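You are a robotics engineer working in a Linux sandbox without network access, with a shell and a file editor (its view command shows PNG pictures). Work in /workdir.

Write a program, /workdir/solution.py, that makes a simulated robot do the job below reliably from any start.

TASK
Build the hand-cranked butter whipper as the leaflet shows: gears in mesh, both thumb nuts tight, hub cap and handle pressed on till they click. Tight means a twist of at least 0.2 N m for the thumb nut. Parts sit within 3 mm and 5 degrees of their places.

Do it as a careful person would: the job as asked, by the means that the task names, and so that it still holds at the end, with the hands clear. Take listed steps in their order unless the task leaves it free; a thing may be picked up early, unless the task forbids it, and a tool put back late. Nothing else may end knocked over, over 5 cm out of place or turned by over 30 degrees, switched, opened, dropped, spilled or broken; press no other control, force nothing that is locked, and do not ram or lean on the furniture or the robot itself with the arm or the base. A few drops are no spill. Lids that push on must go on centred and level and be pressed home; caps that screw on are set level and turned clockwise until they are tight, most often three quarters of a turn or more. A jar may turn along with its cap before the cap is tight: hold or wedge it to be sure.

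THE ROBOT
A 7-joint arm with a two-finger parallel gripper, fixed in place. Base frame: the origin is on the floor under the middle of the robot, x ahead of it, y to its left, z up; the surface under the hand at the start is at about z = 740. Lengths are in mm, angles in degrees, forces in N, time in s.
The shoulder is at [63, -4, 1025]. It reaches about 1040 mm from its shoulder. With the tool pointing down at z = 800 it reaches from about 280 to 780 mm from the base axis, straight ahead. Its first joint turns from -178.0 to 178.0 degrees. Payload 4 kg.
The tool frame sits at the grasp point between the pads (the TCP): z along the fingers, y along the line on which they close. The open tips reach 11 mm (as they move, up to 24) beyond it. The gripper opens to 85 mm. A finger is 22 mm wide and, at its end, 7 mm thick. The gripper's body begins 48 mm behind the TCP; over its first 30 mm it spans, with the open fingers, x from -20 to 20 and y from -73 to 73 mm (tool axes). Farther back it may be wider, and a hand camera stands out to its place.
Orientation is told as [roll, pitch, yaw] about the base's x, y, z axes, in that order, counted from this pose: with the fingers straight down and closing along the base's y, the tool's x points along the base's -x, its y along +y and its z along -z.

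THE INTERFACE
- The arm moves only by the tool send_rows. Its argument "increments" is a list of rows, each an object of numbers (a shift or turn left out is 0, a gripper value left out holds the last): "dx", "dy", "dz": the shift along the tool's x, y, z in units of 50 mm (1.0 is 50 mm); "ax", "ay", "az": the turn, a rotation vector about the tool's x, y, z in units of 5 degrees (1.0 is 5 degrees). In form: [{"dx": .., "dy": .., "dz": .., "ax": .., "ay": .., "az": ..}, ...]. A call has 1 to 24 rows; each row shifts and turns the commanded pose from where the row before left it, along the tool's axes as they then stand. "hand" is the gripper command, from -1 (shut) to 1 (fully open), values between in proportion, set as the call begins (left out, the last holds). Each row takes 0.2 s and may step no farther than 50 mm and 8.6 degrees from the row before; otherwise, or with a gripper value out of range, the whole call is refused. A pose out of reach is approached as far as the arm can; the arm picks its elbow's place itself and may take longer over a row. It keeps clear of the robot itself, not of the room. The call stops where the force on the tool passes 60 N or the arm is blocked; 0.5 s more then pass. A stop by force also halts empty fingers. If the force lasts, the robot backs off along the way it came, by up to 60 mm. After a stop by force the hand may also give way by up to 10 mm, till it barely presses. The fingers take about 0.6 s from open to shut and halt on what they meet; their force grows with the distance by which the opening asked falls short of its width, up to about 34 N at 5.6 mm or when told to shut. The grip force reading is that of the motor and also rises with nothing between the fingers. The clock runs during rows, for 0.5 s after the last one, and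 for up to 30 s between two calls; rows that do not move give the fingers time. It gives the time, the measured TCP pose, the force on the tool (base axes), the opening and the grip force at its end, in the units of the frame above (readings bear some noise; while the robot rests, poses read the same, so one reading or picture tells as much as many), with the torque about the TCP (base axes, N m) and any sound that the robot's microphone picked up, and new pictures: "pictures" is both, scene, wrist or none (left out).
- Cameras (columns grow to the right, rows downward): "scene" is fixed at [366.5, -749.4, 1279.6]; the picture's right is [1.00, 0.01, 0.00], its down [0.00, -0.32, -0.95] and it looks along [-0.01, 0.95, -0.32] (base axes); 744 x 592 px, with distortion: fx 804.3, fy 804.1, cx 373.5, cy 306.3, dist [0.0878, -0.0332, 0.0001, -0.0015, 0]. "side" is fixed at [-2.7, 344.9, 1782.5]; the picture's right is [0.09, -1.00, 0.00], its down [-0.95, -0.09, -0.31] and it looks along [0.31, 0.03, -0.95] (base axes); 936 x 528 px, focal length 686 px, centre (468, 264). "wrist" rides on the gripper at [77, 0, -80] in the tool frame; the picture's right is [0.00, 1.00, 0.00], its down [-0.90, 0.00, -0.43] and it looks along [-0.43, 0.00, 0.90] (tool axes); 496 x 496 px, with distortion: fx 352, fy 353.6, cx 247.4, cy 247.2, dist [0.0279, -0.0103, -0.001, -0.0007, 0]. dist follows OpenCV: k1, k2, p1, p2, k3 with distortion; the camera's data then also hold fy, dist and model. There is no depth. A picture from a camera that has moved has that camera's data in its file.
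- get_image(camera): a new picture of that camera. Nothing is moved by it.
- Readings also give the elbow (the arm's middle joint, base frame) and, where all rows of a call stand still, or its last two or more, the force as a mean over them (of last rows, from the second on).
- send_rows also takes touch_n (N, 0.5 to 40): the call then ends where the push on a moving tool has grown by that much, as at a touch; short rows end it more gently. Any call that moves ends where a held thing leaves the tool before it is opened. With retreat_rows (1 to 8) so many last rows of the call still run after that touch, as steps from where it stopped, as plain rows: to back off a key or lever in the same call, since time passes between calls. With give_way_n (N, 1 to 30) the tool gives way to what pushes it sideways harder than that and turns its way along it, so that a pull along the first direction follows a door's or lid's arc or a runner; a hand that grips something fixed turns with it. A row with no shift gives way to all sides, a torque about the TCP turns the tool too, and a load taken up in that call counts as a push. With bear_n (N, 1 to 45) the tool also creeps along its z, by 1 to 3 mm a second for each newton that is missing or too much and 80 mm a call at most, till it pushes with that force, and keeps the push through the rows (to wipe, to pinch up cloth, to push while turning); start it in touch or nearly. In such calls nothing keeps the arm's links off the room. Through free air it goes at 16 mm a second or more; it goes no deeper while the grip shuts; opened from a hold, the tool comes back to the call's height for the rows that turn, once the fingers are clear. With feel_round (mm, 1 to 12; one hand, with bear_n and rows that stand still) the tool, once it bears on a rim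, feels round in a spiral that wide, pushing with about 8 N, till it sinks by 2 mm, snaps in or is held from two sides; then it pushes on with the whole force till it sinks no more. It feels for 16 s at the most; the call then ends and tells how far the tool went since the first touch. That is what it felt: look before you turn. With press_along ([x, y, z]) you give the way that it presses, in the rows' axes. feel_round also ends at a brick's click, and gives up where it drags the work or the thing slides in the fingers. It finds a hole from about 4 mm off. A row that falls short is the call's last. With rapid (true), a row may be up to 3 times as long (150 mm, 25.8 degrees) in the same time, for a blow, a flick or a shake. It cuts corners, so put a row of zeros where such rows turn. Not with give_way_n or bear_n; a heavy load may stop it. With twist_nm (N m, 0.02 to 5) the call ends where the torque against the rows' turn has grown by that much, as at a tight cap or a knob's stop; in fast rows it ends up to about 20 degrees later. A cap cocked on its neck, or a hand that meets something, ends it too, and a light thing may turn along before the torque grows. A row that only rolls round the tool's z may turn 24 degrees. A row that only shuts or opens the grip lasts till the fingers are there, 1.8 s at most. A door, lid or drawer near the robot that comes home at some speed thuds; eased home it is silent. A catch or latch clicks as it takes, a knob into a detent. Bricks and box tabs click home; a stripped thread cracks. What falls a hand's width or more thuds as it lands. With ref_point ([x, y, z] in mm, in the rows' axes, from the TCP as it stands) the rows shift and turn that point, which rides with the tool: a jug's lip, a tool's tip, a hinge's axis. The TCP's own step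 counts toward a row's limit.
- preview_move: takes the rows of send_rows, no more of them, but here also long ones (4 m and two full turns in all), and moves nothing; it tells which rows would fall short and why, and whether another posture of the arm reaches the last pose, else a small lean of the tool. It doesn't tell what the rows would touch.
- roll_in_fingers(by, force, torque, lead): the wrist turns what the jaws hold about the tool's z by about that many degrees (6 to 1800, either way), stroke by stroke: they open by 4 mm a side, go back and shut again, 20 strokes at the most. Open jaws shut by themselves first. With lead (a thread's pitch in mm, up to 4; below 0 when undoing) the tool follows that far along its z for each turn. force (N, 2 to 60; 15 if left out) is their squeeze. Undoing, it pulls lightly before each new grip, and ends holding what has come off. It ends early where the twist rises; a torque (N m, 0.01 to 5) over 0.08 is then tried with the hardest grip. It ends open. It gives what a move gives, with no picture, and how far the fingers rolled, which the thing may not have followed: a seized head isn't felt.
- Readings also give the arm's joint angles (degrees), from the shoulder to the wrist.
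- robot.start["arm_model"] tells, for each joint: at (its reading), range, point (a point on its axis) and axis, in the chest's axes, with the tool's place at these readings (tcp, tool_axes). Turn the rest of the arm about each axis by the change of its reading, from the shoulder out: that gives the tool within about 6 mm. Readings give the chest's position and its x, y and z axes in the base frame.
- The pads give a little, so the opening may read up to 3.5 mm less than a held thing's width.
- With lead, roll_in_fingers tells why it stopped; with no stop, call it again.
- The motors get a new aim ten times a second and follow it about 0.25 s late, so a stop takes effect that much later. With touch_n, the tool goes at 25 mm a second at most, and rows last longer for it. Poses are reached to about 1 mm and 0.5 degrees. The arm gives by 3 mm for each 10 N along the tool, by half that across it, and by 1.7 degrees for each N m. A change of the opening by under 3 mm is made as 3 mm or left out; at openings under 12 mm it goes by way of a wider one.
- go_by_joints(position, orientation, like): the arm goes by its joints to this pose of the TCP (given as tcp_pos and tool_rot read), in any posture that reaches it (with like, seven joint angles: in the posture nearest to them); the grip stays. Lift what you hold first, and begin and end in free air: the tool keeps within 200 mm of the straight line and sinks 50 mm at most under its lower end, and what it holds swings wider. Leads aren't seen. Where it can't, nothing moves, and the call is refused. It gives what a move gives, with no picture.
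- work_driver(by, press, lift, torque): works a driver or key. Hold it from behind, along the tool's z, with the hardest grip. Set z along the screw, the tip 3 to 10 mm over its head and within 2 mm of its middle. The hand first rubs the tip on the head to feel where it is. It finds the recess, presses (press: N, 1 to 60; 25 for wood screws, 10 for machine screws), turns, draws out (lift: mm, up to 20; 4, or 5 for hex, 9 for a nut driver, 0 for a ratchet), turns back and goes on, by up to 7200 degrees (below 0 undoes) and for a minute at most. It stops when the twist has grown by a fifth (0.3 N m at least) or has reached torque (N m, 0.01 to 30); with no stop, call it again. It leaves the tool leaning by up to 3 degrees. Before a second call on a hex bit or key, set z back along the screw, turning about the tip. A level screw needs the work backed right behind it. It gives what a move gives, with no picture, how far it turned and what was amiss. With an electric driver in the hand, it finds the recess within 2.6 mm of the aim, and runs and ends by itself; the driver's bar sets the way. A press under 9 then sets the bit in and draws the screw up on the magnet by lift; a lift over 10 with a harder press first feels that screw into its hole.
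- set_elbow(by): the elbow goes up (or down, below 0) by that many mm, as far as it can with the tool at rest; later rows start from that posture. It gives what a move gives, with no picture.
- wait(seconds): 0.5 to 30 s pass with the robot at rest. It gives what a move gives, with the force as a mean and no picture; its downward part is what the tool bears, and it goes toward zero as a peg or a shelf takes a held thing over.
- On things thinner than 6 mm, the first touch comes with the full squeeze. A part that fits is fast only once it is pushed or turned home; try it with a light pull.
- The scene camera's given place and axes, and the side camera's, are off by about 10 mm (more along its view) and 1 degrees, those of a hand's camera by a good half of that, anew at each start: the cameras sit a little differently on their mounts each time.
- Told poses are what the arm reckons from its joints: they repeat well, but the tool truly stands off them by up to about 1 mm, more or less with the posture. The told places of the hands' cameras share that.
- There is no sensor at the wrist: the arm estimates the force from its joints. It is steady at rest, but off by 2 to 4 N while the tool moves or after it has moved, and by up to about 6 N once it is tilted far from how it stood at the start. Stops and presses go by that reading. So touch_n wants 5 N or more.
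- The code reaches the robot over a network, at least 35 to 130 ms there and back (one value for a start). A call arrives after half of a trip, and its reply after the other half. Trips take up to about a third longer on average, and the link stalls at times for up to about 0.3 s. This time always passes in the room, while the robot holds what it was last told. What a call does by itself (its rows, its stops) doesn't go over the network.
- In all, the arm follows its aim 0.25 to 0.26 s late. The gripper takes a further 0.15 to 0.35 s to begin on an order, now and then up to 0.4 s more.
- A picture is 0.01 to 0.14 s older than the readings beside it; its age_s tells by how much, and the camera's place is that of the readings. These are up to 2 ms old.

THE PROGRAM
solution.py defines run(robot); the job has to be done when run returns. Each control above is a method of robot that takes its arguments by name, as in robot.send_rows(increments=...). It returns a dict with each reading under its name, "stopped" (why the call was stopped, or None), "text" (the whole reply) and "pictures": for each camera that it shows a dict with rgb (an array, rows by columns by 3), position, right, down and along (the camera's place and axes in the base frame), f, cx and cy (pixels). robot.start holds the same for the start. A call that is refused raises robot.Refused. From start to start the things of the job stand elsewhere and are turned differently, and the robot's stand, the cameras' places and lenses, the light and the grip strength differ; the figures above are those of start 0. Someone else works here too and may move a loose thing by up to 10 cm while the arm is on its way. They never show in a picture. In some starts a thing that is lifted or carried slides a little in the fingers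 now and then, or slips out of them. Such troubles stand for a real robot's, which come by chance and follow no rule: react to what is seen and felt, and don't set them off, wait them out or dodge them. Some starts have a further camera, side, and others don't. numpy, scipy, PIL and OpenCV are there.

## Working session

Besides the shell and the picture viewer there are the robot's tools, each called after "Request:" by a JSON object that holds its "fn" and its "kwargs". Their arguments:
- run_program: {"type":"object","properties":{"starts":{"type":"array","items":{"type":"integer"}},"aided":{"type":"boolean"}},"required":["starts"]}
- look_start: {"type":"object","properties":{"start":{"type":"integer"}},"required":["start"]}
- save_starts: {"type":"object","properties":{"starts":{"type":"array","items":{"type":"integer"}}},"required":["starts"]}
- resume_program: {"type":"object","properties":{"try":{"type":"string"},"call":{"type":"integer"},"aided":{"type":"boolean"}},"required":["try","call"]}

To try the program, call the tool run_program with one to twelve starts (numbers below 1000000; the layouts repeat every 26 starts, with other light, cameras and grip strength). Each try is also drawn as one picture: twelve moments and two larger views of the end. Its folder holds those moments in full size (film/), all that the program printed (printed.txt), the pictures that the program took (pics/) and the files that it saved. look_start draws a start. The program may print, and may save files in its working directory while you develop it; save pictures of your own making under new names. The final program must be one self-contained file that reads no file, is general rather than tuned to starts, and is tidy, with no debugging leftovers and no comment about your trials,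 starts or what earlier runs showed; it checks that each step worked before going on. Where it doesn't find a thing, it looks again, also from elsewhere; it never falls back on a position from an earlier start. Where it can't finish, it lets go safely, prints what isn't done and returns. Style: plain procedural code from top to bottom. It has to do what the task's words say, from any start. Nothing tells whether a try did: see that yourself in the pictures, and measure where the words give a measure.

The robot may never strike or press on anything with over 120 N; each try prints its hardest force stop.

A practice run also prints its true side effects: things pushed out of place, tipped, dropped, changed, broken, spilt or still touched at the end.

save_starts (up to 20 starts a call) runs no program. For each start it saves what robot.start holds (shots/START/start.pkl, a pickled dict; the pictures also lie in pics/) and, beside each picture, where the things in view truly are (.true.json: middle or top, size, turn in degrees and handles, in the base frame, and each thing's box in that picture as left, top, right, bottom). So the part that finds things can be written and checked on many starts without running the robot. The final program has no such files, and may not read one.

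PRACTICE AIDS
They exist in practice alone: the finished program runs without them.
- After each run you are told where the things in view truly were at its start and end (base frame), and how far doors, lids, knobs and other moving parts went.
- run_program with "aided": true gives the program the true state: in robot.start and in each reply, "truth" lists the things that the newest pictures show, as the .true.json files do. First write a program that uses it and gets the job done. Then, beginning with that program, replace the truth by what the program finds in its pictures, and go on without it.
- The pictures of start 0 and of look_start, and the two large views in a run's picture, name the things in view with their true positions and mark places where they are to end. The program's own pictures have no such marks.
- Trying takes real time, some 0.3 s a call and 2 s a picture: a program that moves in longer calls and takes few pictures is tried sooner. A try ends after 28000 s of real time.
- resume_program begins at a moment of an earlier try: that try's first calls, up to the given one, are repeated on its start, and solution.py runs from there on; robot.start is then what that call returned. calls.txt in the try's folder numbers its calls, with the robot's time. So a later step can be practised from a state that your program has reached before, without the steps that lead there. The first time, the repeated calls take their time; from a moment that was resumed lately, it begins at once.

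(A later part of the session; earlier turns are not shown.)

```bash
cd /workdir; cat src/30_vision.py src/40_finding.py
```

```text
# ---------------------------------------------------------------- fitting shapes to pictures

def tool_of(reply):
    pose = np.eye(4)
    pose[:3, :3] = Rotation.from_euler('xyz', reply['tool_rot'], degrees=True).as_matrix()
    return at(*reply['tcp_pos']) @ pose @ DOWN


def view_of(reply, camera='wrist'):
    """A picture freed of distortion, with the told poses of the camera and the tool."""
    shot = reply['pictures'][camera]
    lens = np.array([[shot['f'], 0, shot['cx']], [0, shot.get('fy', shot['f']), shot['cy']], [0, 0, 1]])
    rgb = cv2.undistort(np.asarray(shot['rgb'], np.float32), lens, np.array(shot.get('dist', np.zeros(5)), float))
    told = at(*shot['position'])
    u, _, v = np.linalg.svd(np.column_stack([shot['right'], shot['down'], shot['along']]))
    told[:3, :3] = u @ v
    return SimpleNamespace(rgb=cv2.GaussianBlur(rgb, (0, 0), 0.6), lens=lens, told=told, tool=tool_of(reply),
                           gap=reply['finger_gap'])


def camera_of(view):
    return view.told @ S.mount


def project(view, points):
    """Pixels of points given in the camera's frame."""
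    return points[..., :2] / np.maximum(points[..., 2:], 1.0) * view.lens.diagonal()[:2] + view.lens[:2, 2]


def fingertip(gap):
    """How far the fingertips reach beyond the TCP."""
    return np.sqrt(57.49 ** 2 - (gap / 2 - 5.7) ** 2) - 33


def finger_boxes(gap):
    """Boxes (low and high corner, tool frame) round the finger on the +y side."""
    y, z = gap / 2, fingertip(gap)
    return np.array([[[-11, y, z - 38], [10, y + 7, z]], [[-8, y + 6, z - 45], [8, y + 13, z - 10]],
                     [[-14, y + 2, z - 60], [13, y + 22, z - 37]], [[-20, y + 2, -90], [20, y + 40, z - 54]],
                     [[-20, -1, -90], [20, 40, -48]]])


def behind_fingers(view, points, margin=1.0):
    """Which of the points (base frame) the fingers hide from the camera."""
    to_tool = inv(view.tool)
    eye = apply(to_tool, camera_of(view)[:3, 3])
    rays = apply(to_tool, points) - eye + 1e-6
    hidden = np.zeros(len(points), bool)
    for box in finger_boxes(view.gap) + [[-margin] * 3, [margin] * 3]:
        for side in (1, -1):
            ends = (box[:, None] * [1, side, 1] - eye) / rays
            enter, leave = ends.min(0).max(1), ends.max(0).min(1)
            hidden |= (enter < leave) & (enter < 1)
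    return hidden


def behind_solid(form, points, eye):
    """Which of the points the solid hides from the eye, all in the solid's frame."""
    ways = unit(eye - points) + 1e-6
    ends = (np.array([form.low, form.low + form.solid.shape])[:, None] - points) / ways
    enter, leave = np.maximum(ends.min(0).max(1), 0.5), ends.max(0).min(1)
    hidden = enter < leave
    if hidden.any():
        steps = enter[hidden, None] + np.arange(0, (leave - enter)[hidden].max(), 1.3)
        cells = points[hidden, None] + steps[..., None] * ways[hidden, None] - form.low
        cells = np.clip(cells.astype(int), 0, np.array(form.solid.shape) - 1)
        hidden[hidden] = form.solid[cells[..., 0], cells[..., 1], cells[..., 2]].any(1)
    return hidden


def contour(form, eye):
    """The shape's edge rows, with the outlines that its round flanks show to the eye."""
    centres, axes, radii, slopes = form.flanks[:, :3], form.flanks[:, 3:6], form.flanks[:, 6:7], form.flanks[:, 7:]
    height = ((eye - centres) * axes).sum(1, keepdims=True)
    across = eye - centres - height * axes
    cos = (radii + slopes * height) / np.maximum(norm(across, axis=1, keepdims=True), 1e-6)
    rows = [form.edges]
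    for side in (1, -1):
        outs = cos * unit(across) + side * np.sqrt(np.maximum(1 - cos ** 2, 0)) * np.cross(axes, unit(across))
        row = np.column_stack([centres + radii * outs, unit(axes + slopes * outs), outs, np.full(len(cos), 0.7)])
        rows.append(row[np.abs(cos[:, 0]) < 0.97])
    return np.vstack(rows)


def visible_edges(view, form, pose, others=()):
    """The edge rows of a shape that the view shows; others are (shape, pose) of things that may hide them."""
    camera = camera_of(view)
    eye = apply(inv(pose), camera[:3, 3])
    rows = contour(form, eye)
    rows = rows[::max(1, int(norm(eye) / 150), len(rows) // 700)]
    local = apply(inv(camera) @ pose, rows[:, :3])
    pixels = project(view, local)
    rows = rows[(local[:, 2] > 20) & (pixels > 8).all(1) & (pixels < np.array(view.rgb.shape[1::-1]) - 9).all(1)]
    if form.solid is None:
        return rows
    rows = rows[~behind_solid(form, rows[:, :3] + 0.9 * rows[:, 6:9], eye)]
    rows = rows[~behind_fingers(view, apply(pose, rows[:, :3]))]
    for other, place in others:
        starts = apply(inv(place) @ pose, rows[:, :3] + 0.9 * rows[:, 6:9])
        rows = rows[~behind_solid(other, starts, apply(inv(place), camera[:3, 3]))]
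    return rows


def nearest_edges(view, pixels, normals, span):
    """For each pixel, the distance along its normal to the likeliest edge, and that edge's strength (0 to 1)."""
    offsets = np.arange(-span - 1.5, span + 1.6, 0.5)
    line = pixels[:, None] + offsets[:, None] * normals[:, None]
    sideways = (normals[:, ::-1] * [1, -1])[:, None]
    colour = sum(cv2.remap(view.rgb, np.float32(line + k * sideways), None, cv2.INTER_LINEAR,
                           borderMode=cv2.BORDER_REPLICATE) for k in (-1, 0, 1)) / 3
    slope = norm(colour[:, 2:] - colour[:, :-2], axis=2)
    before, middle, after = slope[:, :-2], slope[:, 1:-1], slope[:, 2:]
    strength = np.tanh(np.maximum(middle - 2.5, 0) / (colour[:, 2:-2].mean(2) + 30) / 0.1)
    strength *= (middle >= before) & (middle > after)
    offsets = offsets[2:-2] + 0.25 * (after - before) / np.maximum(2 * middle - before - after, 1e-6)
    merit = strength * middle ** 0.25 * np.exp(-0.5 * (offsets / (0.8 * span)) ** 2)
    best = np.arange(len(pixels)), merit.argmax(1)
    return np.clip(offsets[best], -span - 1, span + 1), strength[best]


def match_edges(view, rows, seen_as, span):
    """Compares edge rows, posed in the camera's frame by seen_as, with the picture."""
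    pixels = project(view, apply(seen_as, rows[:, :3]))
    ways = project(view, apply(seen_as, rows[:, :3] + 0.5 * rows[:, 3:6])) - pixels
    normals = unit(ways)[:, ::-1] * [1, -1]
    lengths = norm(ways, axis=1)
    offsets, strength = nearest_edges(view, pixels, normals, span)
    return pixels, normals, offsets, strength, rows[:, 9] * np.minimum(lengths / np.median(lengths), 1)


def adjust(sights, seen_as, spreads, spans):
    """Finds the values for which edges lie best on their pictures, kept near zero by their spreads.

    sights(values) lists (view, edge rows); seen_as(values) lists their poses in the camera's frame. Returns the
    values and the share of the edges that the pictures bear out.
    """
    spreads = np.array(spreads, float)
    values, free, share = np.zeros(len(spreads)), np.flatnonzero(spreads), 0.0
    for step, span in enumerate(spans):
        if step % 3 == 0:
            edges = sights(values)
        moved = [seen_as(values + 0.01 * np.eye(len(values))[k]) for k in free]
        slopes, gaps, weights, fulls = [], [], [], []
        for k, ((view, rows), pose) in enumerate(zip(edges, seen_as(values))):
            if len(rows) > 3:
                pixels, normals, offsets, strength, weight = match_edges(view, rows, pose, span)
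                shifted = np.array([project(view, apply(m[k], rows[:, :3])) for m in moved]).reshape(-1, len(rows), 2)
                slopes.append(((shifted - pixels) * normals).sum(2).T / 0.01)
                gaps.append(offsets)
                weights.append(weight * strength)
                fulls.append(weight)
        if not gaps:
            return values, 0.0
        slopes, gaps, weights, fulls = [np.concatenate(a) for a in (slopes, gaps, weights, fulls)]
        change, scale, prior = np.zeros(len(free)), 0.25 + 0.25 * span, spreads[free] ** -2.0
        for _ in range(4):
            trust = weights / (1 + ((gaps - slopes @ change) / scale) ** 2) / (2.5 * scale) ** 2
            change = np.linalg.solve(slopes.T * trust @ slopes + np.diag(prior),
                                     slopes.T * trust @ gaps - prior * values[free])
        values[free] += change
        share = weights @ np.exp(-0.5 * ((gaps - slopes @ change) / 0.8) ** 2) / max(fulls.sum(), 15)
    return values, share


FINE = (3, 2, 2, 1.5, 1.5)
COARSE = (7, 5, 4) + FINE


def fit(name, pose, views, spreads, others=(), spans=FINE, pivot=None):
    """Refines a part's pose; spreads tell how far it may shift and turn in the pivot's frame (upright at its origin)."""
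    pivot = at(*pose[:3, 3]) if pivot is None else pivot
    rest = inv(pivot) @ pose
    eyes = [inv(camera_of(view)) @ pivot for view in views]
    values, share = adjust(lambda v: [(w, visible_edges(w, SHAPES[name], pivot @ nudge(v) @ rest, others)) for w in views],
                           lambda v: [eye @ nudge(v) @ rest for eye in eyes], spreads, spans)
    return pivot @ nudge(values) @ rest, share


def agreement(name, pose, views, others=()):
    """The share of a part's edges that the views bear out, with the part at that pose."""
    return fit(name, pose, views, [0.01, 0.01, 0, 0, 0, 0], others, (2,))[1]


# ---------------------------------------------------------------- finding things on the table

MAP_CORNER, MAP_SIZE, CELL = np.array([-250.0, -440.0]), (640, 736), 2.0
LEVELS = np.array([0, 3, 6, 10, 13, 18, 23, 26, 30, 35, 40, 45, 52, 60, 70, 80, 90, 100, 110])


def from_above(view, image, z):
    """Redraws an image of the view as a map of the level z."""
    to_camera = inv(camera_of(view)) @ at(*MAP_CORNER, z)
    warp = view.lens @ (to_camera[:3, [0, 1, 3]] * [CELL, CELL, 1])
    return cv2.warpPerspective(np.float32(image), warp, MAP_SIZE, flags=cv2.INTER_LINEAR | cv2.WARP_INVERSE_MAP)


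def map_cells():
    return np.dstack(np.meshgrid(np.arange(MAP_SIZE[0]), np.arange(MAP_SIZE[1]))) * CELL + MAP_CORNER


def clear_pixels(view):
    """1 where the fingers and the picture's border leave the view free."""
    height, width = view.rgb.shape[:2]
    pixels = np.dstack(np.meshgrid(np.arange(1.5, width, 4), np.arange(1.5, height, 4), 1.0))
    points = apply(camera_of(view), 300 * pixels.reshape(-1, 3) @ inv(view.lens).T)
    clear = np.uint8(~behind_fingers(view, points, 4 if S.calibrated else 9)).reshape(pixels.shape[:2])
    clear = cv2.erode(clear, np.ones((5, 5)), borderValue=0)
    return np.float32(cv2.resize(clear, (width, height), interpolation=cv2.INTER_NEAREST))


def tone(rgb):
    """Brightness, redness and yellowness on a log scale."""
    return np.log(np.float32(rgb) + 4) @ np.float32([[1 / 3, 1, 0.5], [1 / 3, -1, 0.5], [1 / 3, 0, -1]])


def spot_base(views):
    """A rough pose of the base, the largest green patch on the table, or None."""
    green, seen = 0, 0
    for view in views:
        clear = clear_pixels(view)
        green += from_above(view, clear * (tone(view.rgb)[..., 1] < -0.22), TABLE + 13)
        seen += from_above(view, clear, TABLE + 13)
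    patches = cv2.morphologyEx(np.uint8(green > 0.3 * seen + 0.3), cv2.MORPH_OPEN, np.ones((5, 5)))
    outlines = cv2.findContours(patches, cv2.RETR_EXTERNAL, cv2.CHAIN_APPROX_NONE)[0]
    outline = max(outlines, key=cv2.contourArea, default=None)
    if outline is None or cv2.contourArea(outline) * CELL ** 2 < 12000:
        return None
    middle, (width, length), angle = cv2.minAreaRect(outline)
    return at(*np.array(middle) * CELL + MAP_CORNER, TABLE, angle + 90 * (length > width))


def fit_mount(views, base):
    """Corrects the camera's mount from views of the base. Returns the base's pose and the worst view's share."""
    for spreads, spans in (([6, 6, 6, 0.6, 0.6, 0.6, 8, 8, 0, 4], (16, 12, 10, 8, 6, 5)),
                           ([3, 3, 3, 0.4, 0.4, 0.4, 3, 3, 0, 2], COARSE)):
        def placed(v):
            return base @ at(*v[6:])

        values, _ = adjust(lambda v: [(w, visible_edges(w, SHAPES['base'], placed(v))) for w in views],
                           lambda v: [inv(camera_of(w) @ nudge(v)) @ placed(v) for w in views], spreads, spans)
        S.mount, base = S.mount @ nudge(values), placed(values)
    return base, min(agreement('base', base, [view]) for view in views)


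def tones_at(view, points):
    pixels = np.int32(project(view, apply(inv(camera_of(view)), points)) + 0.5)
    shown = (pixels > 4).all(1) & (pixels < np.array(view.rgb.shape[1::-1]) - 5).all(1)
    shown &= ~behind_fingers(view, points, 3)
    return tone(view.rgb[pixels[shown, 1], pixels[shown, 0]])


def table_tone(views, base):
    """The table's tone: that of most of the surface round the base."""
    spots = np.column_stack([ring(np.linspace(110, 200, 400), np.arange(400) * 137.5), np.zeros(400)])
    return np.median(np.vstack([tones_at(view, apply(base, spots)) for view in views]), axis=0)


def has_tone(name, tones):
    low, high = KINDS[name].tones + S.table_tone
    return ((tones > low) & (tones < high)).all(-1)


def coloured_like(name, pose, views):
    """Whether the visible skin of a thing at that pose has the thing's colour, and the leaflet its print."""
    form = SHAPES[name]
    points, tones = form.skin[::len(form.skin) // 300 + 1], []
    for view in views:
        eye = apply(inv(pose), camera_of(view)[:3, 3])
        shown = points if form.solid is None else points[~behind_solid(form, points + 1.2 * unit(eye - points), eye)]
        tones.append(tones_at(view, apply(pose, shown)))
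    tones = np.vstack(tones)
    if len(tones) < 20 or name == 'leaflet' and np.median(np.abs(np.diff(tones[:, 0]))) < 0.05:
        return False
    return has_tone(name, tones).mean() > 0.35


def layers_of(view):
    """For each pixel: its edge (a vector at twice the gradient's angle), that it counts, and whether it is bare table."""
    light = np.log(view.rgb + 20)
    right, down = camera_of(view)[0, :2] + 1j * camera_of(view)[1, :2]
    edge = ((cv2.Sobel(light, -1, 1, 0) * right + cv2.Sobel(light, -1, 0, 1) * down) ** 2).sum(2) / 64
    edge = edge / (np.abs(edge) + 0.06 ** 2)
    off = tone(cv2.GaussianBlur(view.rgb, (0, 0), 1.2)) - S.table_tone
    bare = (np.abs(off[..., 0] + 0.1) < 0.65) & (np.abs(off[..., 1]) < 0.15) & (np.abs(off[..., 2]) < 0.27)
    bare = cv2.morphologyEx(np.uint8(bare), cv2.MORPH_OPEN, np.ones((7, 7)))
    return np.float32(np.dstack([edge.real, edge.imag, np.ones_like(bare), bare]) * view.clear[..., None])


def level_maps(views):
    """Maps of each level: the edges on which the views agree, how many see it, and how many see bare table behind."""
    for view in views:
        view.clear = clear_pixels(view)
    layers = [cv2.GaussianBlur(layers_of(view), (0, 0), 0.9) for view in views]
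    maps = SimpleNamespace(edges=[], seen=[], bare=[])
    for z in LEVELS:
        total = sum(from_above(view, layer, TABLE + z) for view, layer in zip(views, layers))
        maps.edges.append(total[..., :2] / np.maximum(total[..., 2:3], 1.3))
        maps.seen.append(total[..., 2])
        maps.bare.append(total[..., 3])
    maps.tones = sum(from_above(view, tone(view.rgb) * view.clear[..., None], TABLE + LEVELS[3]) for view in views)
    maps.tones /= np.maximum(maps.seen[3], 0.01)[..., None]
    return maps


def candidates(name, stance, maps, count):
    """The poses at which a part, lying as in stance, agrees best with the maps' edges and tones, with scores."""
    form = SHAPES.get(name + ' blur', SHAPES[name])
    eye = apply(inv(stance), np.array([0, 0, 3000.0]))
    rows = contour(form, eye)
    if form.solid is not None:
        rows = rows[~behind_solid(form, rows[:, :3] + 0.9 * rows[:, 6:9], eye)]
    points, ways = apply(stance, rows[:, :3]), rows[:, 3:6] @ stance[:2, :3].T
    keep = np.flatnonzero((points[:, 2] < LEVELS[-1]) & (norm(ways, axis=1) > 0.4))
    keep = keep[np.linspace(0, len(keep) - 1, 70).astype(int)]
    spots, levels = points[keep, :2] @ [1, 1j], np.abs(points[keep, 2:] - LEVELS).argmin(1)
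    normals = -(unit(ways[keep]) @ [1, 1j]) ** 2 * rows[keep, 9] / rows[keep, 9].sum()
    size = np.abs(spots).max()
    coarse = 1 if size < 40 else 2 if size < 120 else 4
    cell, pad = CELL * coarse, int(size / CELL / coarse) + 2
    width, height = MAP_SIZE[0] // coarse, MAP_SIZE[1] // coarse
    edges = {(k, c): np.pad(cv2.resize(maps.edges[k][..., c], (width, height), interpolation=cv2.INTER_AREA), pad)
             for k in set(levels) for c in (0, 1)}
    best, best_yaw = np.zeros((2, height, width), np.float32)
    period = 360 if tilt_of(stance) > 45 else 0 if KINDS[name].teeth else KINDS[name].period
    for yaw in np.arange(0, period or 1, np.degrees(cell / size)):
        spin, score = np.exp(1j * np.radians(yaw)), np.zeros_like(best)
        for spot, level, normal in zip(spots * spin / cell + pad + pad * 1j, levels, normals * spin ** 2):
            window = np.s_[round(spot.imag):round(spot.imag) + height, round(spot.real):round(spot.real) + width]
            cv2.scaleAdd(edges[level, 0][window], normal.real, score, score)
            cv2.scaleAdd(edges[level, 1][window], normal.imag, score, score)
        best_yaw[score > best] = yaw
        best = np.maximum(best, score)
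    if size < 40 and name != 'beater':
        toned = np.float32(has_tone(name, maps.tones))
        best += cv2.GaussianBlur(toned, (0, 0), size / cell / 2) - cv2.GaussianBlur(toned, (0, 0), size / cell * 1.5)
    poses = []
    for _ in range(count):
        _, score, _, (u, v) = cv2.minMaxLoc(best)
        x, y = (np.array([u, v]) + 0.5) * cell + MAP_CORNER - CELL / 2
        poses.append((at(x, y, TABLE, best_yaw[v, u]) @ stance, score))
        cv2.circle(best, (u, v), int(max(14, size / 2) / cell), 0, -1)
    return poses


def settle(name, pose, views, reach=4, others=()):
    """Fits a loose part that lies within about reach mm of the pose, trying the turns at which it looks alike."""
    may_lean = len(KINDS[name].stances) > 1 and KINDS[name].period
    spreads = [reach, reach, 3, 3, 3, 4] if may_lean else [reach, reach, 0.4, 0, 0, 4]
    scale = max(view.lens[0, 0] / norm((camera_of(view) - pose)[:3, 3]) for view in views)
    spans = np.geomspace(max(4, reach * scale), 2.5, 4)
    if KINDS[name].teeth:
        pose, spans = fit(name + ' blur', pose, views, spreads, others, spans)[0], (3, 2.5, 2)
    options = [spun(pose, a, pose @ at(z=17.5)) for a in KINDS[name].turns]
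    pose = max([fit(name, option, views, spreads, others, spans) for option in options], key=lambda fitted: fitted[1])[0]
    if name + ' hexagon' in SHAPES:
        teeth = KINDS[name].teeth
        pose = max([pose @ turn(z=360 * k / teeth) for k in range(teeth // np.gcd(teeth, 6))],
                   key=lambda option: agreement(name + ' hexagon', option, views, others))
    return fit(name, pose, views, spreads, others)


def footprint(name, pose, margin=0):
    """The map's cells under a thing."""
    spots = (apply(pose, SHAPES[name].skin[::7])[:, :2] - MAP_CORNER) / CELL
    cells = np.zeros(MAP_SIZE[::-1], np.uint8)
    cv2.fillConvexPoly(cells, np.int32(hull(spots) + 0.5), 1)
    return cv2.dilate(cells, np.ones((1 + 2 * int(margin / CELL),) * 2)) > 0


def find_things(names, views, maps):
    """Adds the things of these names that the views show to S.things, and returns the names that are left."""
    offers, names = [], list(names)
    for name in sorted(set(names)):
        for stance in KINDS[name].stances:
            for pose, score in candidates(name, stance, maps, 4 if name in ('base', 'lid', 'bar', 'leaflet') else 10):
                showing = [view for view in views if len(tones_at(view, apply(pose, SHAPES[name].skin[::200])))]
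                if showing and coloured_like(name, pose, showing):
                    pose, share = settle(name, pose, showing)
                    if share > 0.33:
                        merit = score - 1 - apart(pose, S.base.pose) / 2000 if name == 'leaflet' else share
                        offers.append((merit, name, pose))
    for _, name, pose in sorted(offers, key=lambda offer: -offer[0]):
        cells = footprint(name, pose)
        taken = [footprint(thing.name, thing.pose) for thing in S.things]
        if name in names and all((cells & other).sum() < 0.4 * min(cells.sum(), other.sum()) for other in taken):
            names.remove(name)
            S.things.append(SimpleNamespace(name=name, pose=pose, built=False, lost=False))
    return names


def foreign_things(maps):
    """Points that fill whatever else stands on the table, as far as the views can bound it."""
    bare = cv2.morphologyEx(np.uint8(maps.bare[0] > 0.7 * maps.seen[0] + 0.7), cv2.MORPH_OPEN, np.ones((13, 13)))
    table = max(cv2.findContours(bare, cv2.RETR_EXTERNAL, cv2.CHAIN_APPROX_NONE)[0], key=cv2.contourArea)
    table = cv2.erode(cv2.fillConvexPoly(np.zeros_like(bare), cv2.convexHull(table), 1), np.ones((9, 9)))
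    standing = (table > 0) & (maps.seen[0] > 1.5) & (maps.bare[0] < 0.6)
    for thing in S.things:
        standing &= ~footprint(thing.name, thing.pose, 10)
    standing = cv2.dilate(cv2.morphologyEx(np.uint8(standing), cv2.MORPH_OPEN, np.ones((6, 6))), np.ones((9, 9))) > 0
    cells, points = map_cells(), [[0, 0, 0]]
    for z, bare in zip(LEVELS, maps.bare):
        spots = cells[::2, ::2][(standing & (bare < 0.6))[::2, ::2]]
        points.append(np.column_stack([spots, np.full(len(spots), TABLE + z)]))
    return np.vstack(points)
```

```bash
cd /workdir; cat src/50_motion.py src/60_planning.py src/70_survey.py
```

```text
# ---------------------------------------------------------------- moving the arm

FULL_STRETCH = 722.0  # from the shoulder to the wrist
TRAVEL_HEIGHT = TABLE + 200  # of the lowest point of the hand and its load
TRAVEL_RADIUS = 590.0


def arm_for(tool):
    """The arm's stretch, its elbow's height and the wrist's bend and roll for a tool pose, with the elbow up."""
    wrist = tool[:3, 3] - HAND_LENGTH * tool[:3, 2] - SHOULDER
    stretch, out = norm(wrist), unit(wrist)
    cos = min((FOREARM ** 2 + stretch ** 2 - UPPER_ARM ** 2) / (2 * FOREARM * stretch), 1.0)
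    forearm = cos * out - np.sqrt(1 - cos ** 2) * unit([0, 0, 1] - out[2] * out)
    x, y, z = forearm @ tool[:3, :3]
    return SimpleNamespace(stretch=stretch, elbow=SHOULDER[2] + wrist[2] - FOREARM * forearm[2],
                           bend=np.degrees(np.arccos(z)), roll=np.degrees(np.arctan2(y, x)))


def within_reach(tool):
    """The pose, drawn in towards the robot as far as the arm needs."""
    while arm_for(tool).stretch > FULL_STRETCH:
        tool = at(*-2 * polar(azimuth(tool), 0, 0)[:3, 0]) @ tool
    return tool


def lean_and_yaw(tool):
    """Splits the tool's orientation into a lean (rotation vector) and a yaw that follows the wrist's roll."""
    axis = np.cross([0, 0, -1], tool[:3, 2])
    lean = unit(axis) * np.degrees(np.arctan2(norm(axis), -tool[2, 2]))
    about = azimuth(tool) + arm_for(tool).roll - 180
    return np.r_[lean, about + wrap(yaw_of(turn(*-lean) @ tool @ DOWN) - about)]


def line(start, end, step=45.0, angle=7.5):
    """Tool poses from start to end, at most step mm and angle degrees apart."""
    first, last, shift = lean_and_yaw(start), lean_and_yaw(end), end[:3, 3] - start[:3, 3]
    turning = norm(last[:3] - first[:3]) + abs(last[3] - first[3])
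    count = int(np.ceil(max(norm(shift) / step, turning / angle, 1)))
    poses = []
    for share in np.arange(1, count + 1) / count:
        now = first + share * (last - first)
        poses.append(at(*start[:3, 3] + share * shift) @ turn(*now[:3]) @ turn(z=now[3]) @ DOWN)
    return poses


def rows_for(poses):
    rows = []
    for start, end in zip([S.aim] + poses, poses):
        change = inv(start) @ end
        rows.append(dict(zip(('dx', 'dy', 'dz', 'ax', 'ay', 'az'), np.r_[change[:3, 3] / 50, rotvec(change) / 5].tolist())))
    return rows


def note(reply):
    S.reply, S.tool = reply, tool_of(reply)
    S.heard += str(reply.get('heard', ''))


def send(poses, gap=None, pictures='none', **guards):
    """Moves through the poses. Returns False where one of the guards stopped the move."""
    if gap is not None:
        guards['hand'] = float(np.clip(gap / 42.5 - 1, -1, 1))
    for first in range(0, len(poses), 24):
        batch = poses[first:first + 24]
        wanted = pictures if first + 24 >= len(poses) else 'none'
        note(S.robot.send_rows(increments=rows_for(batch), pictures=wanted, **guards))
        S.aim, stopped = batch[-1], S.reply['stopped']
        missed = norm((S.aim - S.tool)[:3, 3])
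        if stopped and "row's line" in stopped:
            S.aim = raised(S.aim, S.tool[2, 3] - S.aim[2, 3])
        elif stopped or 'out of reach' in S.reply['text']:
            S.aim = S.tool
        if S.held and abs(S.reply['finger_gap'] - S.held.gap) > 2.5 and gap is None:
            S.held.lost, S.held = True, None
            raise Trouble('it slipped out of the fingers')
        if stopped and ('touch_n' in guards or 'twist_nm' in guards):
            return False
        if stopped or 'out of reach' in S.reply['text'] and missed > 8:
            raise Trouble(stopped or 'a pose was out of reach')
    return True


def set_gap(gap):
    send([S.aim], gap)


def look(poses=(), gap=None):
    """Moves through the poses in free air and takes a picture. Later moves start from where the tool truly is."""
    poses = list(poses) or [S.aim]
    send(poses + poses[-1:], gap, 'wrist')
    view = view_of(S.reply)
    S.camera_places.append(inv(view.tool) @ view.told)
    place = np.mean(S.camera_places, axis=0)
    place[:3, :3] = Rotation.from_matrix(place[:3, :3]).as_matrix()
    S.aim = S.tool = view.tool = view.told @ inv(place)  # the camera's pose is told more finely than the TCP's
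    return view


def overhead(tool):
    """The pose above this one at which the hand and its load clear all that stands on the table."""
    points = hand_points(40)
    if S.held:
        points = np.vstack([points, apply(S.held.grip, SHAPES[S.held.name].skin[::20])])
    return raised(tool, max(0.0, TRAVEL_HEIGHT - apply(tool, points)[:, 2].min()))


def route(goal):
    """Poses that lead up, round the robot and down to the goal."""
    ends = [overhead(S.aim), overhead(goal)]
    if apart(*ends) > 150:
        ends[1:1] = [polar(azimuth(end), min(0, TRAVEL_RADIUS - radius(end)), 0) @ inv(polar(azimuth(end), 0, 0)) @ end
                     for end in ends]
    poses = [S.aim]
    for corner in ends + [goal]:
        if not np.allclose(corner, poses[-1], atol=1e-3):
            poses += line(poses[-1], corner)
    return [within_reach(pose) for pose in poses[1:]]


def lift_elbow():
    """Brings the elbow back up where turns of the wrist have swung it aside."""
    sunk = arm_for(S.tool).elbow - S.reply['elbow'][2]
    if sunk > 25:
        note(S.robot.set_elbow(by=float(sunk)))


# ---------------------------------------------------------------- choosing a grasp

def box_points(low, high, spacing):
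    """Points on the faces of a box."""
    sides = [np.linspace(a, b, int((b - a) / spacing) + 2) for a, b in zip(low, high)]
    points = np.stack(np.meshgrid(*sides), -1).reshape(-1, 3)
    return points[((points == low) | (points == high)).any(1)]


def hand_points(gap):
    """Points on the hand's surface, in the tool's frame. The fingertips may come close to what lies below them."""
    boxes = finger_boxes(gap)[:4]
    boxes[0, 1] += 1, 0, -1.5
    finger = np.vstack([box_points(*box, spacing) for box, spacing in zip(boxes, (3, 4, 5, 7))])
    body = [box_points(*box, 8) for box in (([-30, -40, -95], [30, 40, -48]), ([38, -25, -128], [105, 25, -73]),
                                            ([-60, -25, -130], [-30, 25, -82]), ([35, -48, -168], [83, 48, -126]))]
    wrist = [np.column_stack([ring(42.0, np.arange(0, 360, 15)), np.full(24, z)]) for z in range(-300, -85, 12)]
    return np.vstack([finger, finger * [1, -1, 1]] + body + wrist)


ANY_YAW = np.arange(0, 360, 15)
ASTRIDE_A_GAP = np.arange(15, 360, 30)  # each pad meets two teeth of twelve
LEANS = (0, 8, -8, 16, -16, 24, -24, 32, 40)
ABOVE_PART = 45.0


def hold(width, spots, yaws=ANY_YAW, leans=LEANS):
    """How a part is held: its width there, and upright frames at the fingertips' depth, closing along their y."""
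    return SimpleNamespace(width=width, frames=[spot @ turn(z=yaw) for spot in spots for yaw in yaws], leans=leans)


HOLDS = {
    'bowl': hold(3, [turn(z=yaw) @ at(0, 44.8, 48) for yaw in ANY_YAW], (0, 180)),
    'beater': hold(10.2, [at(z=52)]),
    'lid': hold(7.8, [at(RED_X, 0, 21)]),
    'pinion': hold(26.9, [at(z=2)], ASTRIDE_A_GAP),
    'blue gear': hold(26.9, [at(z=12.5)], ASTRIDE_A_GAP),
    'red gear': hold(18, [at(z=20)]),
    'sleeve': hold(17, [at(z=11)]),
    'bar': hold(28, [at(x, 0, z) for x in (0, -12) for z in (-1, 0.8)], (0, 180), LEANS[:7]),
    'nut': hold(27, [at(z=2.5)]),
    'crank': hold(27, [at(z=1.5)], (0, 180)),
    'cap': hold(20, [at(z=2)]),
    'handle': hold(26, [at(z=17)]),
    'lying handle': hold(26, [inv(LYING) @ at(5, 0, 13) @ turn(x=roll) @ at(z=abs(roll) / 2 - 11) for roll in (0, -14, 14)],
                         (0, 180), (-30, -22, -15, 15, 25, 35, 45, 55)),
}


def tool_at(frame, lean):
    """The tool's pose with its fingertips at the frame, leaning about the line on which they close."""
    corner_drop = 7 * abs(np.sin(np.radians(lean)))
    return frame @ at(z=corner_drop) @ DOWN @ turn(y=lean) @ at(np.clip(lean / 2, -4, 4), 0, -24.2)


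def strain(tool, rise):
    """The cost of a pose for the arm, which must also be able to rise from it."""
    arm, lean = arm_for(tool), 180 - tilt_of(tool)
    stretch = arm_for(raised(tool, rise)).stretch
    beyond = [stretch - FULL_STRETCH, abs(arm.roll) - 150, arm.bend - 108, 20 - arm.bend, lean - 80]
    return ((lean / 12) ** 2 + (arm.roll / 50) ** 2 + (max(0, stretch - 690) / 12) ** 2
            + sum(300 + 20 * excess for excess in beyond if excess > 0))


def crowding(obstacles, tool, hand):
    """The cost of the hand's nearness to the table, to known things and to foreign ones."""
    points, cost = apply(tool, hand), 0.0
    for tree, limit in ((obstacles, np.inf), (S.foreign, 120)):
        gaps = np.minimum(tree.query(points, distance_upper_bound=14)[0], points[:, 2] - TABLE)
        nearest = np.maximum(np.sort(gaps)[:8], 0)
        cost = max(cost, min(limit, 10 * np.exp(-nearest / 2).sum() + 200 * (nearest[0] < 1.3)))
    return cost


def obstacles_of(things):
    return cKDTree(np.vstack([apply(thing.pose, SHAPES[thing.name].skin) for thing in things]))


def open_gap(width):
    return max(width + 12, 22)


def loose_gap(width):
    return max(width + 6, 16)


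def choose_grasp(thing, seats, rise):
    """The best way to take a thing and bring it to one of the seats, each given as (pose, cost)."""
    how = HOLDS['lying ' + thing.name if tilt_of(thing.pose) > 45 else thing.name]
    here, there = obstacles_of(S.things), obstacles_of([t for t in S.things if t is not thing])
    opened, loosened = hand_points(open_gap(how.width)), hand_points(loose_gap(how.width))
    options = []
    for frame in how.frames:
        for lean in how.leans:
            grasp = tool_at(frame, lean)
            tool = thing.pose @ grasp
            nearby = apart(tool, S.aim) < 60
            options.append((strain(tool, ABOVE_PART) + nearby * norm(rotvec(inv(S.aim) @ tool)) / 5, frame, grasp))
    best, known = SimpleNamespace(cost=np.inf), {}
    for cost, frame, grasp in sorted(options, key=lambda option: option[0]):
        if cost < best.cost:
            cost += crowding(here, thing.pose @ grasp, opened)
        ends = [(cost + extra + strain(seat @ grasp, rise), seat) for seat, extra in seats if cost < best.cost]
        for total, seat in sorted(ends, key=lambda end: end[0]):
            if total < best.cost:
                key = (np.round(seat @ grasp, 2) + 0.0).tobytes()
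                if key not in known:
                    known[key] = crowding(there, seat @ grasp, loosened)
                if total + known[key] < best.cost:
                    best = SimpleNamespace(cost=total + known[key], thing=thing, frame=frame, grasp=grasp, seat=seat,
                                           width=how.width)
    return best


# ---------------------------------------------------------------- looking over the table

def vantage(angle, distance, z=1085.0, lean=25.0, yaw=180.0):
    """A tool pose for looking; at a lean of 25 degrees the camera looks straight down."""
    return polar(angle, distance, z) @ turn(z=yaw) @ DOWN @ turn(y=lean)


def look_from(vantages):
    return [look(route(pose), None if S.held else 85) for pose in vantages]


def sweep(shift=0):
    """Pictures of the whole table within reach: an outer row and an inner one."""
    outer = [vantage(angle - shift, 585, 1085 + 4 * shift) for angle in np.linspace(-24, 81, 8)]
    inner = [vantage(angle - shift, 420, 1050 + 4 * shift) for angle in np.linspace(-15, 80, 6)]
    return look_from(inner[::-1] + outer)


def take_normal_posture():
    joints = S.reply['joint angles']
    if abs(joints[2]) > 35 or abs(joints[4]) > 60 or min(joints[3], joints[5]) < 0:
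        angle = float(np.clip(azimuth(S.tool), 0, 70))
        goal = vantage(angle, 560, 1085)
        orientation = Rotation.from_matrix((goal @ DOWN)[:3, :3]).as_euler('xyz', degrees=True)
        note(S.robot.go_by_joints(position=goal[:3, 3].tolist(), orientation=orientation.tolist(),
                                  like=[angle, 20, 0, 70, 0, 65, 0]))
        S.aim = S.tool


def calibrate(base):
    """Looks at the base with the hand turned four ways, to learn how the camera sits on it. Returns the base's pose."""
    angle, distance = azimuth(base), min(radius(base), 640)
    poses = [vantage(angle, distance, TABLE + 225, 0, 180 + roll) for roll in (-115, -40, 40, 115)]
    views = look_from(poses + [vantage(angle, distance - 30, TABLE + 230)])
    base = spot_base(views)
    if base is not None:
        base, share = fit_mount(views, base)
        dbg('calibration', share, S.mount[:3, 3], rotvec(S.mount))
        if share > 0.35:
            return base
    S.mount = np.eye(4)
    return None


def survey_table():
    """Calibrates the camera, and finds the parts and what stands near them."""
    missing = [step.name for step in STEPS] + ['leaflet']
    views = []
    for shift in (0, 7, -7):
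        views = views[-14:] + sweep(shift)
        if not S.calibrated:
            rough = spot_base(views[-14:])
            pose = None if rough is None else calibrate(rough)
            if pose is None:
                views = []
                continue
            S.base, S.calibrated = SimpleNamespace(name='base', pose=pose, built=True, lost=False), True
            S.things, S.table_tone = [S.base], table_tone(views, pose)
        maps = level_maps(views)
        missing = find_things(missing, views, maps)
        S.foreign = cKDTree(foreign_things(maps))
        dbg('survey, missing', missing)
        if set(missing) <= {'leaflet'}:
            return
    if not S.calibrated:
        raise Trouble('the base is nowhere to be seen')


def search(name, near):
    """Finds a part that is not where it was: first about that place, then all over the table."""
    angle, distance = np.clip(azimuth(near), -20, 72), np.clip(radius(near) - 40, 400, 585)
    close = [vantage(angle + side, distance - 50 * (side == 0), 1050) for side in (-11, 0, 11)]
    for shift in (None, 0, 7):
        views = look_from(close) if shift is None else sweep(shift)
        if not find_things([name], views, level_maps(views)):
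            dbg('found again', name, S.things[-1].pose[:3, 3], 'from', near[:3, 3])
            return S.things[-1]
    raise Trouble(f'the {name} is nowhere to be seen')
```

```bash
cd /workdir; cat src/80_building.py
```

```text
# ---------------------------------------------------------------- taking a part

def remove(thing):
    S.things = [other for other in S.things if other is not thing]


def screens(thing):
    """The shapes and poses of the other things that may hide part of this one."""
    return [(SHAPES[other.name], other.pose) for other in S.things
            if other is not thing and other.name != 'leaflet' and (other is S.held or apart(other.pose, thing.pose) < 130)]


def lower(goal, force=6.0, beyond=3.0):
    """Goes straight down to the goal and a little beyond, up to a touch. Returns how far above the goal it ends."""
    above = raised(goal, S.aim[2, 3] - goal[2, 3])
    send(line(S.aim, above) + line(above, raised(goal, -beyond), 4), touch_n=force)
    return S.tool[2, 3] - goal[2, 3]


def rise(height, gap=None):
    send([within_reach(pose) for pose in line(S.aim, raised(S.aim, height), 15)], gap)


def loose_parts(name):
    """The parts of that name that still lie on the table, after a search for those whose place is unknown."""
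    for thing in [thing for thing in S.things if thing.lost]:
        remove(thing)
        search(thing.name, thing.pose)
    found = [thing for thing in S.things if thing.name == name and not thing.built]
    return found or [search(name, S.base.pose)]


def confirm(thing, view):
    """Corrects a loose part's pose from a close view, or finds that it is gone."""
    pose, share = settle(thing.name, thing.pose, [view], 4, screens(thing))
    dbg('  confirm', thing.name, view.index, share, (pose - thing.pose)[:3, 3], wrap(yaw_of(pose) - yaw_of(thing.pose)))
    if share < 0.36 or not coloured_like(thing.name, pose, [view]):
        thing.lost = True
        raise Trouble('it is no longer where it was')
    thing.pose = pose


def approach(step):
    """Brings the open fingers over a loose part and looks at it. Returns the chosen grasp."""
    options = seats(step)
    plans = [choose_grasp(thing, options, step.looks[0]) for thing in loose_parts(step.name)]
    plan = min(plans, key=lambda plan: plan.cost)
    for _ in range(3):
        above = raised(plan.thing.pose @ plan.grasp, ABOVE_PART)
        dbg(step.name, 'plan', plan.cost, above[:3, 3], 'lean', 180 - tilt_of(above), 'rolls', arm_for(above).roll, arm_for(plan.seat @ plan.grasp).roll)
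        confirm(plan.thing, look(route(above), open_gap(plan.width)))
        plan = choose_grasp(plan.thing, options, step.looks[0])
        change = inv(above) @ raised(plan.thing.pose @ plan.grasp, ABOVE_PART)
        if norm(change[:3, 3]) < 16 and norm(rotvec(change)) < 20:
            break
    return plan


def pick_up(step):
    plan = approach(step)
    thing, expected = plan.thing, plan.thing.pose
    goal = expected @ plan.grasp
    send([within_reach(pose) for pose in line(S.aim, raised(goal, ABOVE_PART - 5))])
    left = lower(goal, 7, 0)
    view = look()
    pose, share = fit(thing.name, expected, [view], [1.5, 1.5, 0.3, 0, 0, 2], screens(thing), COARSE)
    dbg('  around', view.index, 'left', left, share, (pose - expected)[:3, 3], (view.tool - goal)[:3, 3])
    if left > 2.5 or apart(pose, expected) > 2.5 or share < 0.3:
        raise Trouble('the fingers did not get round it')
    set_gap(0)
    if abs(S.reply['finger_gap'] - plan.width) > 2.5:
        raise Trouble('the fingers did not close on it')
    off_centre = (inv(view.tool) @ pose @ plan.frame)[1, 3]
    thing.grip, thing.frame = at(y=-off_centre) @ inv(view.tool) @ pose, plan.frame
    thing.gap, thing.home, thing.share, S.held = S.reply['finger_gap'], pose, share, thing
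    check_grip(look([within_reach(pose) for pose in line(S.aim, raised(S.aim, 35), 12)]), [1, 0.7, 0.3, 0.7, 1.5, 2])
    return plan.seat


def check_grip(view, spreads=(0.5, 0.3, 0.3, 0.4, 0.7, 1)):
    """Measures how the held part sits in the fingers; it may have slid."""
    thing = S.held
    expected = view.tool @ thing.grip
    pivot = expected @ thing.frame @ at(z=6)
    pose, share = fit(thing.name, expected, [view], spreads, pivot=pivot)
    if share < 0.88 * thing.share:
        slides = [at(x, 0, z) @ turn(y=a) for x, z, a in ((0, 0, 0), (0, -3, 0), (0, -7, 0), (4, 0, 0), (-4, 0, 0), (0, 0, 7), (0, 0, -7))]
        slid, better = max([fit(thing.name, pivot @ slide @ inv(pivot) @ expected, [view], [3, 0.5, 3, 1, 5, 4], (), COARSE, pivot)
                            for slide in slides], key=lambda fitted: fitted[1])
        dbg('  slid?', share, better, (inv(pivot) @ slid @ inv(expected) @ pivot)[:3, 3], rotvec(inv(pivot) @ slid @ inv(expected) @ pivot))
        if better > share + 0.08:
            pose, share = slid, better
    dbg('  grip', view.index, share, (inv(pivot) @ pose @ inv(expected) @ pivot)[:3, 3], rotvec(inv(pivot) @ pose @ inv(expected) @ pivot), 'gap', view.gap)
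    thing.pose, thing.grip, thing.share = pose, inv(view.tool) @ pose, share


def let_go():
    gap, S.held = loose_gap(S.held.gap), None
    set_gap(gap)


def put_back():
    """Sets the held part down where it was taken from."""
    thing = S.held
    goal = thing.home @ inv(thing.grip)
    send(route(raised(goal, 25)))
    lower(goal)
    let_go()
    thing.pose = thing.home
    rise(ABOVE_PART)


# ---------------------------------------------------------------- setting a part on

def step_of(name, host, xy, z, entry, period=0, mate=None, first_look=0):
    """A part goes to xy in its host's frame, z over the table, entry mm below where it first meets what takes it.

    It fits at every period degrees (0: at any turn) from the turn of its mate, or else of its host.
    """
    return SimpleNamespace(name=name, host=host, xy=xy, z=z, entry=entry, period=period, mate=mate,
                           looks=(first_look or entry + 14, entry + 5))


STEPS = [
    step_of('bowl', 'base', (0, 0), 14, 5, first_look=30),
    step_of('beater', 'bowl', (0, 0), 20, 17, first_look=72),
    step_of('lid', 'base', (0, 0), 84, 50, 180),
    step_of('pinion', 'lid', (0, 0), 90, 10, 60, 'beater', first_look=38),
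    step_of('blue gear', 'lid', BLUE_XY, 90.3, 25, 360 / 24, 'pinion'),
    step_of('red gear', 'lid', (RED_X, 0), 103, 21, 360 / 28, 'blue gear'),
    step_of('sleeve', 'base', (-POST_X, 0), 90, 44),
    step_of('sleeve', 'base', (POST_X, 0), 90, 44),
    step_of('bar', 'base', (0, 0), 116, 41, 360),
    step_of('nut', 'base', (-POST_X, 0), 129.3, 4.7),
    step_of('nut', 'base', (POST_X, 0), 129.3, 4.7, first_look=30),
    step_of('crank', 'red gear', (0, 0), 138, 19, 60),
    step_of('cap', 'red gear', (0, 0), 150.5, 6.5),
    step_of('handle', 'crank', (CRANK_LENGTH, 0), 150, 14),
]


def built(name):
    return next(thing for thing in S.things if thing.name == name and thing.built)


def seats(step):
    """The poses in which the step's part fits, each with a cost."""
    x, y = (built(step.host).pose @ at(*step.xy))[:2, 3]
    mate = built(step.mate or step.host).pose
    yaw = yaw_of(mate) if step.period else 0
    if step.name in ('blue gear', 'red gear'):  # a gap faces a tooth of the mate's twelve
        towards = np.degrees(np.arctan2(y - mate[1, 3], x - mate[0, 3]))
        yaw = towards + 180 + (0.5 - (yaw - towards) / 30) * step.period
    poses = [at(x, y, TABLE + step.z, yaw + angle) for angle in np.arange(0, 359, step.period or 15)]
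    off_line = [wrap(yaw_of(pose) - yaw_of(S.base.pose)) for pose in poses]
    if step.name == 'lid':  # the crank's side should be within easy reach
        return [(pose, (max(0, radius(pose @ at(POST_X)) - 640) / 6) ** 2) for pose in poses]
    if step.name == 'red gear':  # its hexagon should let the crank lie along the bar
        return [(pose, abs(wrap(off, 60)) / 3) for pose, off in zip(poses, off_line)]
    return [(pose, 0) for pose, off in zip(poses, off_line) if step.name != 'crank' or abs(off) <= 30]


def shift_whipper(base_pose):
    change = base_pose @ inv(S.base.pose)
    for thing in S.things:
        if thing.built:
            thing.pose = change @ thing.pose


def check_whipper(step, view):
    """Measures where the base, the step's host and its mate stand."""
    pose, share = fit('base', S.base.pose, [view], [1.5, 1.5, 0.2, 0, 0, 1], screens(S.base), COARSE)
    dbg('  base', share, (pose - S.base.pose)[:3, 3], wrap(yaw_of(pose) - yaw_of(S.base.pose)))
    if share > 0.3:
        shift_whipper(at(*pose[:2, 3], TABLE, yaw_of(pose)))
    for name, spreads in ((step.host, [0.5, 0.5, 0.2, 0, 0, 1]), (step.mate, [0.5, 0.5, 0.2, 0, 0, 4])):
        if name not in (None, 'base', 'beater'):
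            thing = built(name)
            pose, part_share = fit(name, thing.pose, [view], spreads, screens(thing))
            dbg('  host', name, part_share, (pose - thing.pose)[:3, 3], wrap(yaw_of(pose) - yaw_of(thing.pose)))
            if part_share > 0.3:
                thing.pose = at(*pose[:2, 3], thing.pose[2, 3], yaw_of(pose))
            share = max(share, part_share)
    if share <= 0.3:
        raise Trouble('the whipper is no longer where it was')


def line_up(step, seat, height):
    """Holds the part over its seat and looks at both. Returns the seat as the picture shows it."""
    above = raised(seat @ inv(S.held.grip), height)
    view = look(route(above) if apart(above, S.aim) > 10 else [within_reach(pose) for pose in line(S.aim, above, 15)])
    check_grip(view)
    check_whipper(step, view)
    seat = min([pose for pose, _ in seats(step)], key=lambda pose: abs(wrap(yaw_of(pose) - yaw_of(seat))))
    dbg('  off', (S.held.pose - seat)[:3, 3], rotvec(S.held.pose @ inv(seat)))
    return seat


def set_on(step, seat):
    """Lowers the held part on to its seat, feeling round for the way in where it stops short."""
    for height in step.looks:
        seat = line_up(step, seat, height)
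    twist = {'pinion': 10, 'blue gear': 2.5, 'red gear': 2.2, 'crank': 3}.get(step.name, 0)
    left = step.entry
    for attempt in range(13):
        if attempt % 4 == 1 and left > step.entry - 4:
            seat = line_up(step, seat, step.looks[1])
        elif attempt:
            rise(3)
        stray = max(0, attempt - 1) ** 0.5 * (0.8 if left > step.entry - 4 else 0.3)
        tried = at(*ring(stray, 137.5 * attempt)[0]) @ seat @ turn(z=twist * (0, 1, -1, 2, -2, 3)[attempt % 6])
        left = lower(tried @ inv(S.held.grip), 6 + attempt // 3)
        dbg('  lowered', attempt, 'left', left, (S.tool @ S.held.grip - tried)[:2, 3], S.reply['contact_force'])
        if left < 2:
            return tried
    raise Trouble('it does not go on')


def check_seated(thing, seat, view):
    pose, share = fit(thing.name, seat, [view], [1, 1, 2, 0, 0, 3], screens(thing), COARSE)
    dbg('  seated', view.index, share, (pose - seat)[:3, 3], wrap(yaw_of(pose) - yaw_of(seat)))
    if share < 0.3 or norm((pose - seat)[:3, 3]) > 3.5:
        thing.lost = True
        raise Trouble('it is not seen in its place')
    pose = fit(thing.name, seat, [view], [0.7, 0.7, 0.2, 0, 0, 3], screens(thing))[0]
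    thing.pose, thing.built = at(*pose[:2, 3], seat[2, 3], yaw_of(pose)), True


# ---------------------------------------------------------------- screwing and pressing

PITCH = 1.25
NUT_SEAT = TABLE + 122


def upright_holds(thing, depth, leans):
    """(lean, frame) for fingertips at that depth over the thing's underside, with the camera away from the robot."""
    frame = at(*raised(thing.pose, depth)[:3, 3], azimuth(thing.pose) + 180)
    return [(lean, frame) for lean in leans]


def tighten(nut):
    """Turns a nut down its thread, stroke by stroke, until it stops turning."""
    obstacles, hand = obstacles_of([thing for thing in S.things if thing is not nut]), hand_points(36)
    frame = at(*nut.pose[:2, 3], NUT_SEAT + 3, azimuth(nut.pose) + 180)

    def cost(way):
        tools = [tool_at(frame @ turn(z=angle), way[0]) for angle in np.linspace(-way[1] / 2, way[1] / 2, 7)]
        return 2000 / way[1] + max(strain(tool, 8) + crowding(obstacles, tool, hand) for tool in tools)

    lean, span = min([(lean, span) for lean in (0, 8, 16, 24) for span in (180, 140, 100, 70)], key=cost)
    height, stops, total = nut.pose[2, 3] - NUT_SEAT, 0, 0
    dbg('  tighten lean', lean, 'span', span)
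    for stroke in range(int(3200 / span)):
        first = tool_at(raised(frame, max(height, 0)) @ turn(z=span / 2), lean)
        if stroke == 0:
            send(route(raised(first, 25)), 36)
            look()
            lower(first, 7, 0)
        else:
            send(circling(S.aim, wrap(yaw_of(first) - yaw_of(S.aim) - 90) + 90, frame, first[2, 3] - S.aim[2, 3], lean) + [first])
        set_gap(0)
        gap = S.reply['finger_gap']
        if abs(gap - 27) > 2.5:
            raise Trouble('the fingers did not close on the nut')
        free = send(circling(first, -span, frame, -PITCH * span / 360 - 0.3, lean), twist_nm=0.3)
        turned = wrap(yaw_of(first) - yaw_of(S.tool) - 90) + 90
        total += turned
        dbg('  stroke', stroke, free, turned, total, 'z', S.tool[2, 3] - first[2, 3], S.reply['contact_force'], S.reply['ft_torque'], gap, S.reply['joint angles'][2], S.reply['joint angles'][6])
        set_gap(36)
        height -= PITCH * turned / 360
        stops = stops + 1 if not free and turned < 40 else 0
        if stops == 2:
            nut.pose = at(*nut.pose[:2, 3], NUT_SEAT)
            return
    raise Trouble('the nut does not come tight')


def circling(tool, angle, pivot, climb, lean):
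    """Poses that carry the tool round the pivot's vertical."""
    count = int(np.ceil(max(abs(angle), 1) / (8 if lean else 15)))
    return [raised(spun(tool, angle * k / count, pivot), climb * k / count) for k in range(1, count + 1)]


def press_home(thing):
    """Presses on a part's top with the shut fingers until it clicks."""
    top = raised(thing.pose, SHAPES[thing.name].skin[:, 2].max() + 0.5)
    frame = at(*top[:3, 3], azimuth(top) + 180)
    goal = min([frame @ DOWN @ turn(y=lean) @ at(z=-24.2) for lean in (0, 4, 8, 12, 16)], key=lambda tool: strain(tool, 12))
    look(route(raised(goal, 12)), 0)
    left = lower(goal)
    touching = S.aim
    for _ in range(8):
        if 'snap' in S.heard or 'click' in S.heard or abs(S.reply['contact_force'][2]) > 40:
            break
        send(line(S.aim, raised(S.aim, -4), 1.5))
        dbg('  press', left, (S.tool - goal)[:3, 3], S.reply['contact_force'])
    send(line(S.aim, raised(touching, 10), 8))
    if 'snap' not in S.heard and 'click' not in S.heard:
        raise Trouble('it did not click')


# ---------------------------------------------------------------- the job

def build(step):
    seat = pick_up(step)
    thing, S.heard = S.held, ''
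    seat = set_on(step, seat)
    if step.name == 'crank':
        angle = wrap(yaw_of(S.base.pose) - yaw_of(seat))
        send(circling(S.aim, angle, seat, 0, True))
        seat = spun(seat, angle, seat)
    let_go()
    thing.pose = seat
    check_seated(thing, seat, look([within_reach(pose) for pose in line(S.aim, raised(S.aim, 40), 15)]))
    if step.name == 'lid' and abs(wrap(yaw_of(thing.pose) - yaw_of(S.base.pose))) > 90:
        S.base.pose = S.base.pose @ turn(z=180)
    if step.name == 'nut':
        tighten(thing)
    if step.name in ('cap', 'handle'):
        press_home(thing)


def back_off():
    """Leaves the hand empty and clear of everything."""
    if S.held:
        rise(5)
        put_back()
    elif S.reply['finger_gap'] < 40 and overhead(S.aim)[2, 3] > S.aim[2, 3] + 1:
        set_gap(loose_gap(S.reply['finger_gap']))
    send([within_reach(pose) for pose in line(S.aim, overhead(S.aim), 25)])


def run(robot):
    S.robot, S.held, S.heard, S.things, S.camera_places = robot, None, '', [], []
    S.mount, S.calibrated = np.eye(4), False
    note(robot.start)
    S.aim = S.tool
    todo = list(STEPS)
    try:
        take_normal_posture()
        survey_table()
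        failures = 0
        while todo:
            try:
                build(todo[0])
                todo, failures = todo[1:], 0
            except Trouble as trouble:
                failures += 1
                print(f'{todo[0].name}: {trouble}')
                dbg('TROUBLE', todo[0].name, trouble)
                if failures == 3:
                    raise
            back_off()
            lift_elbow()
    except (Trouble, robot.Refused) as trouble:
        print(f'Stopped ({trouble}). Not done:', ', '.join(step.name for step in todo))
        back_off()
```

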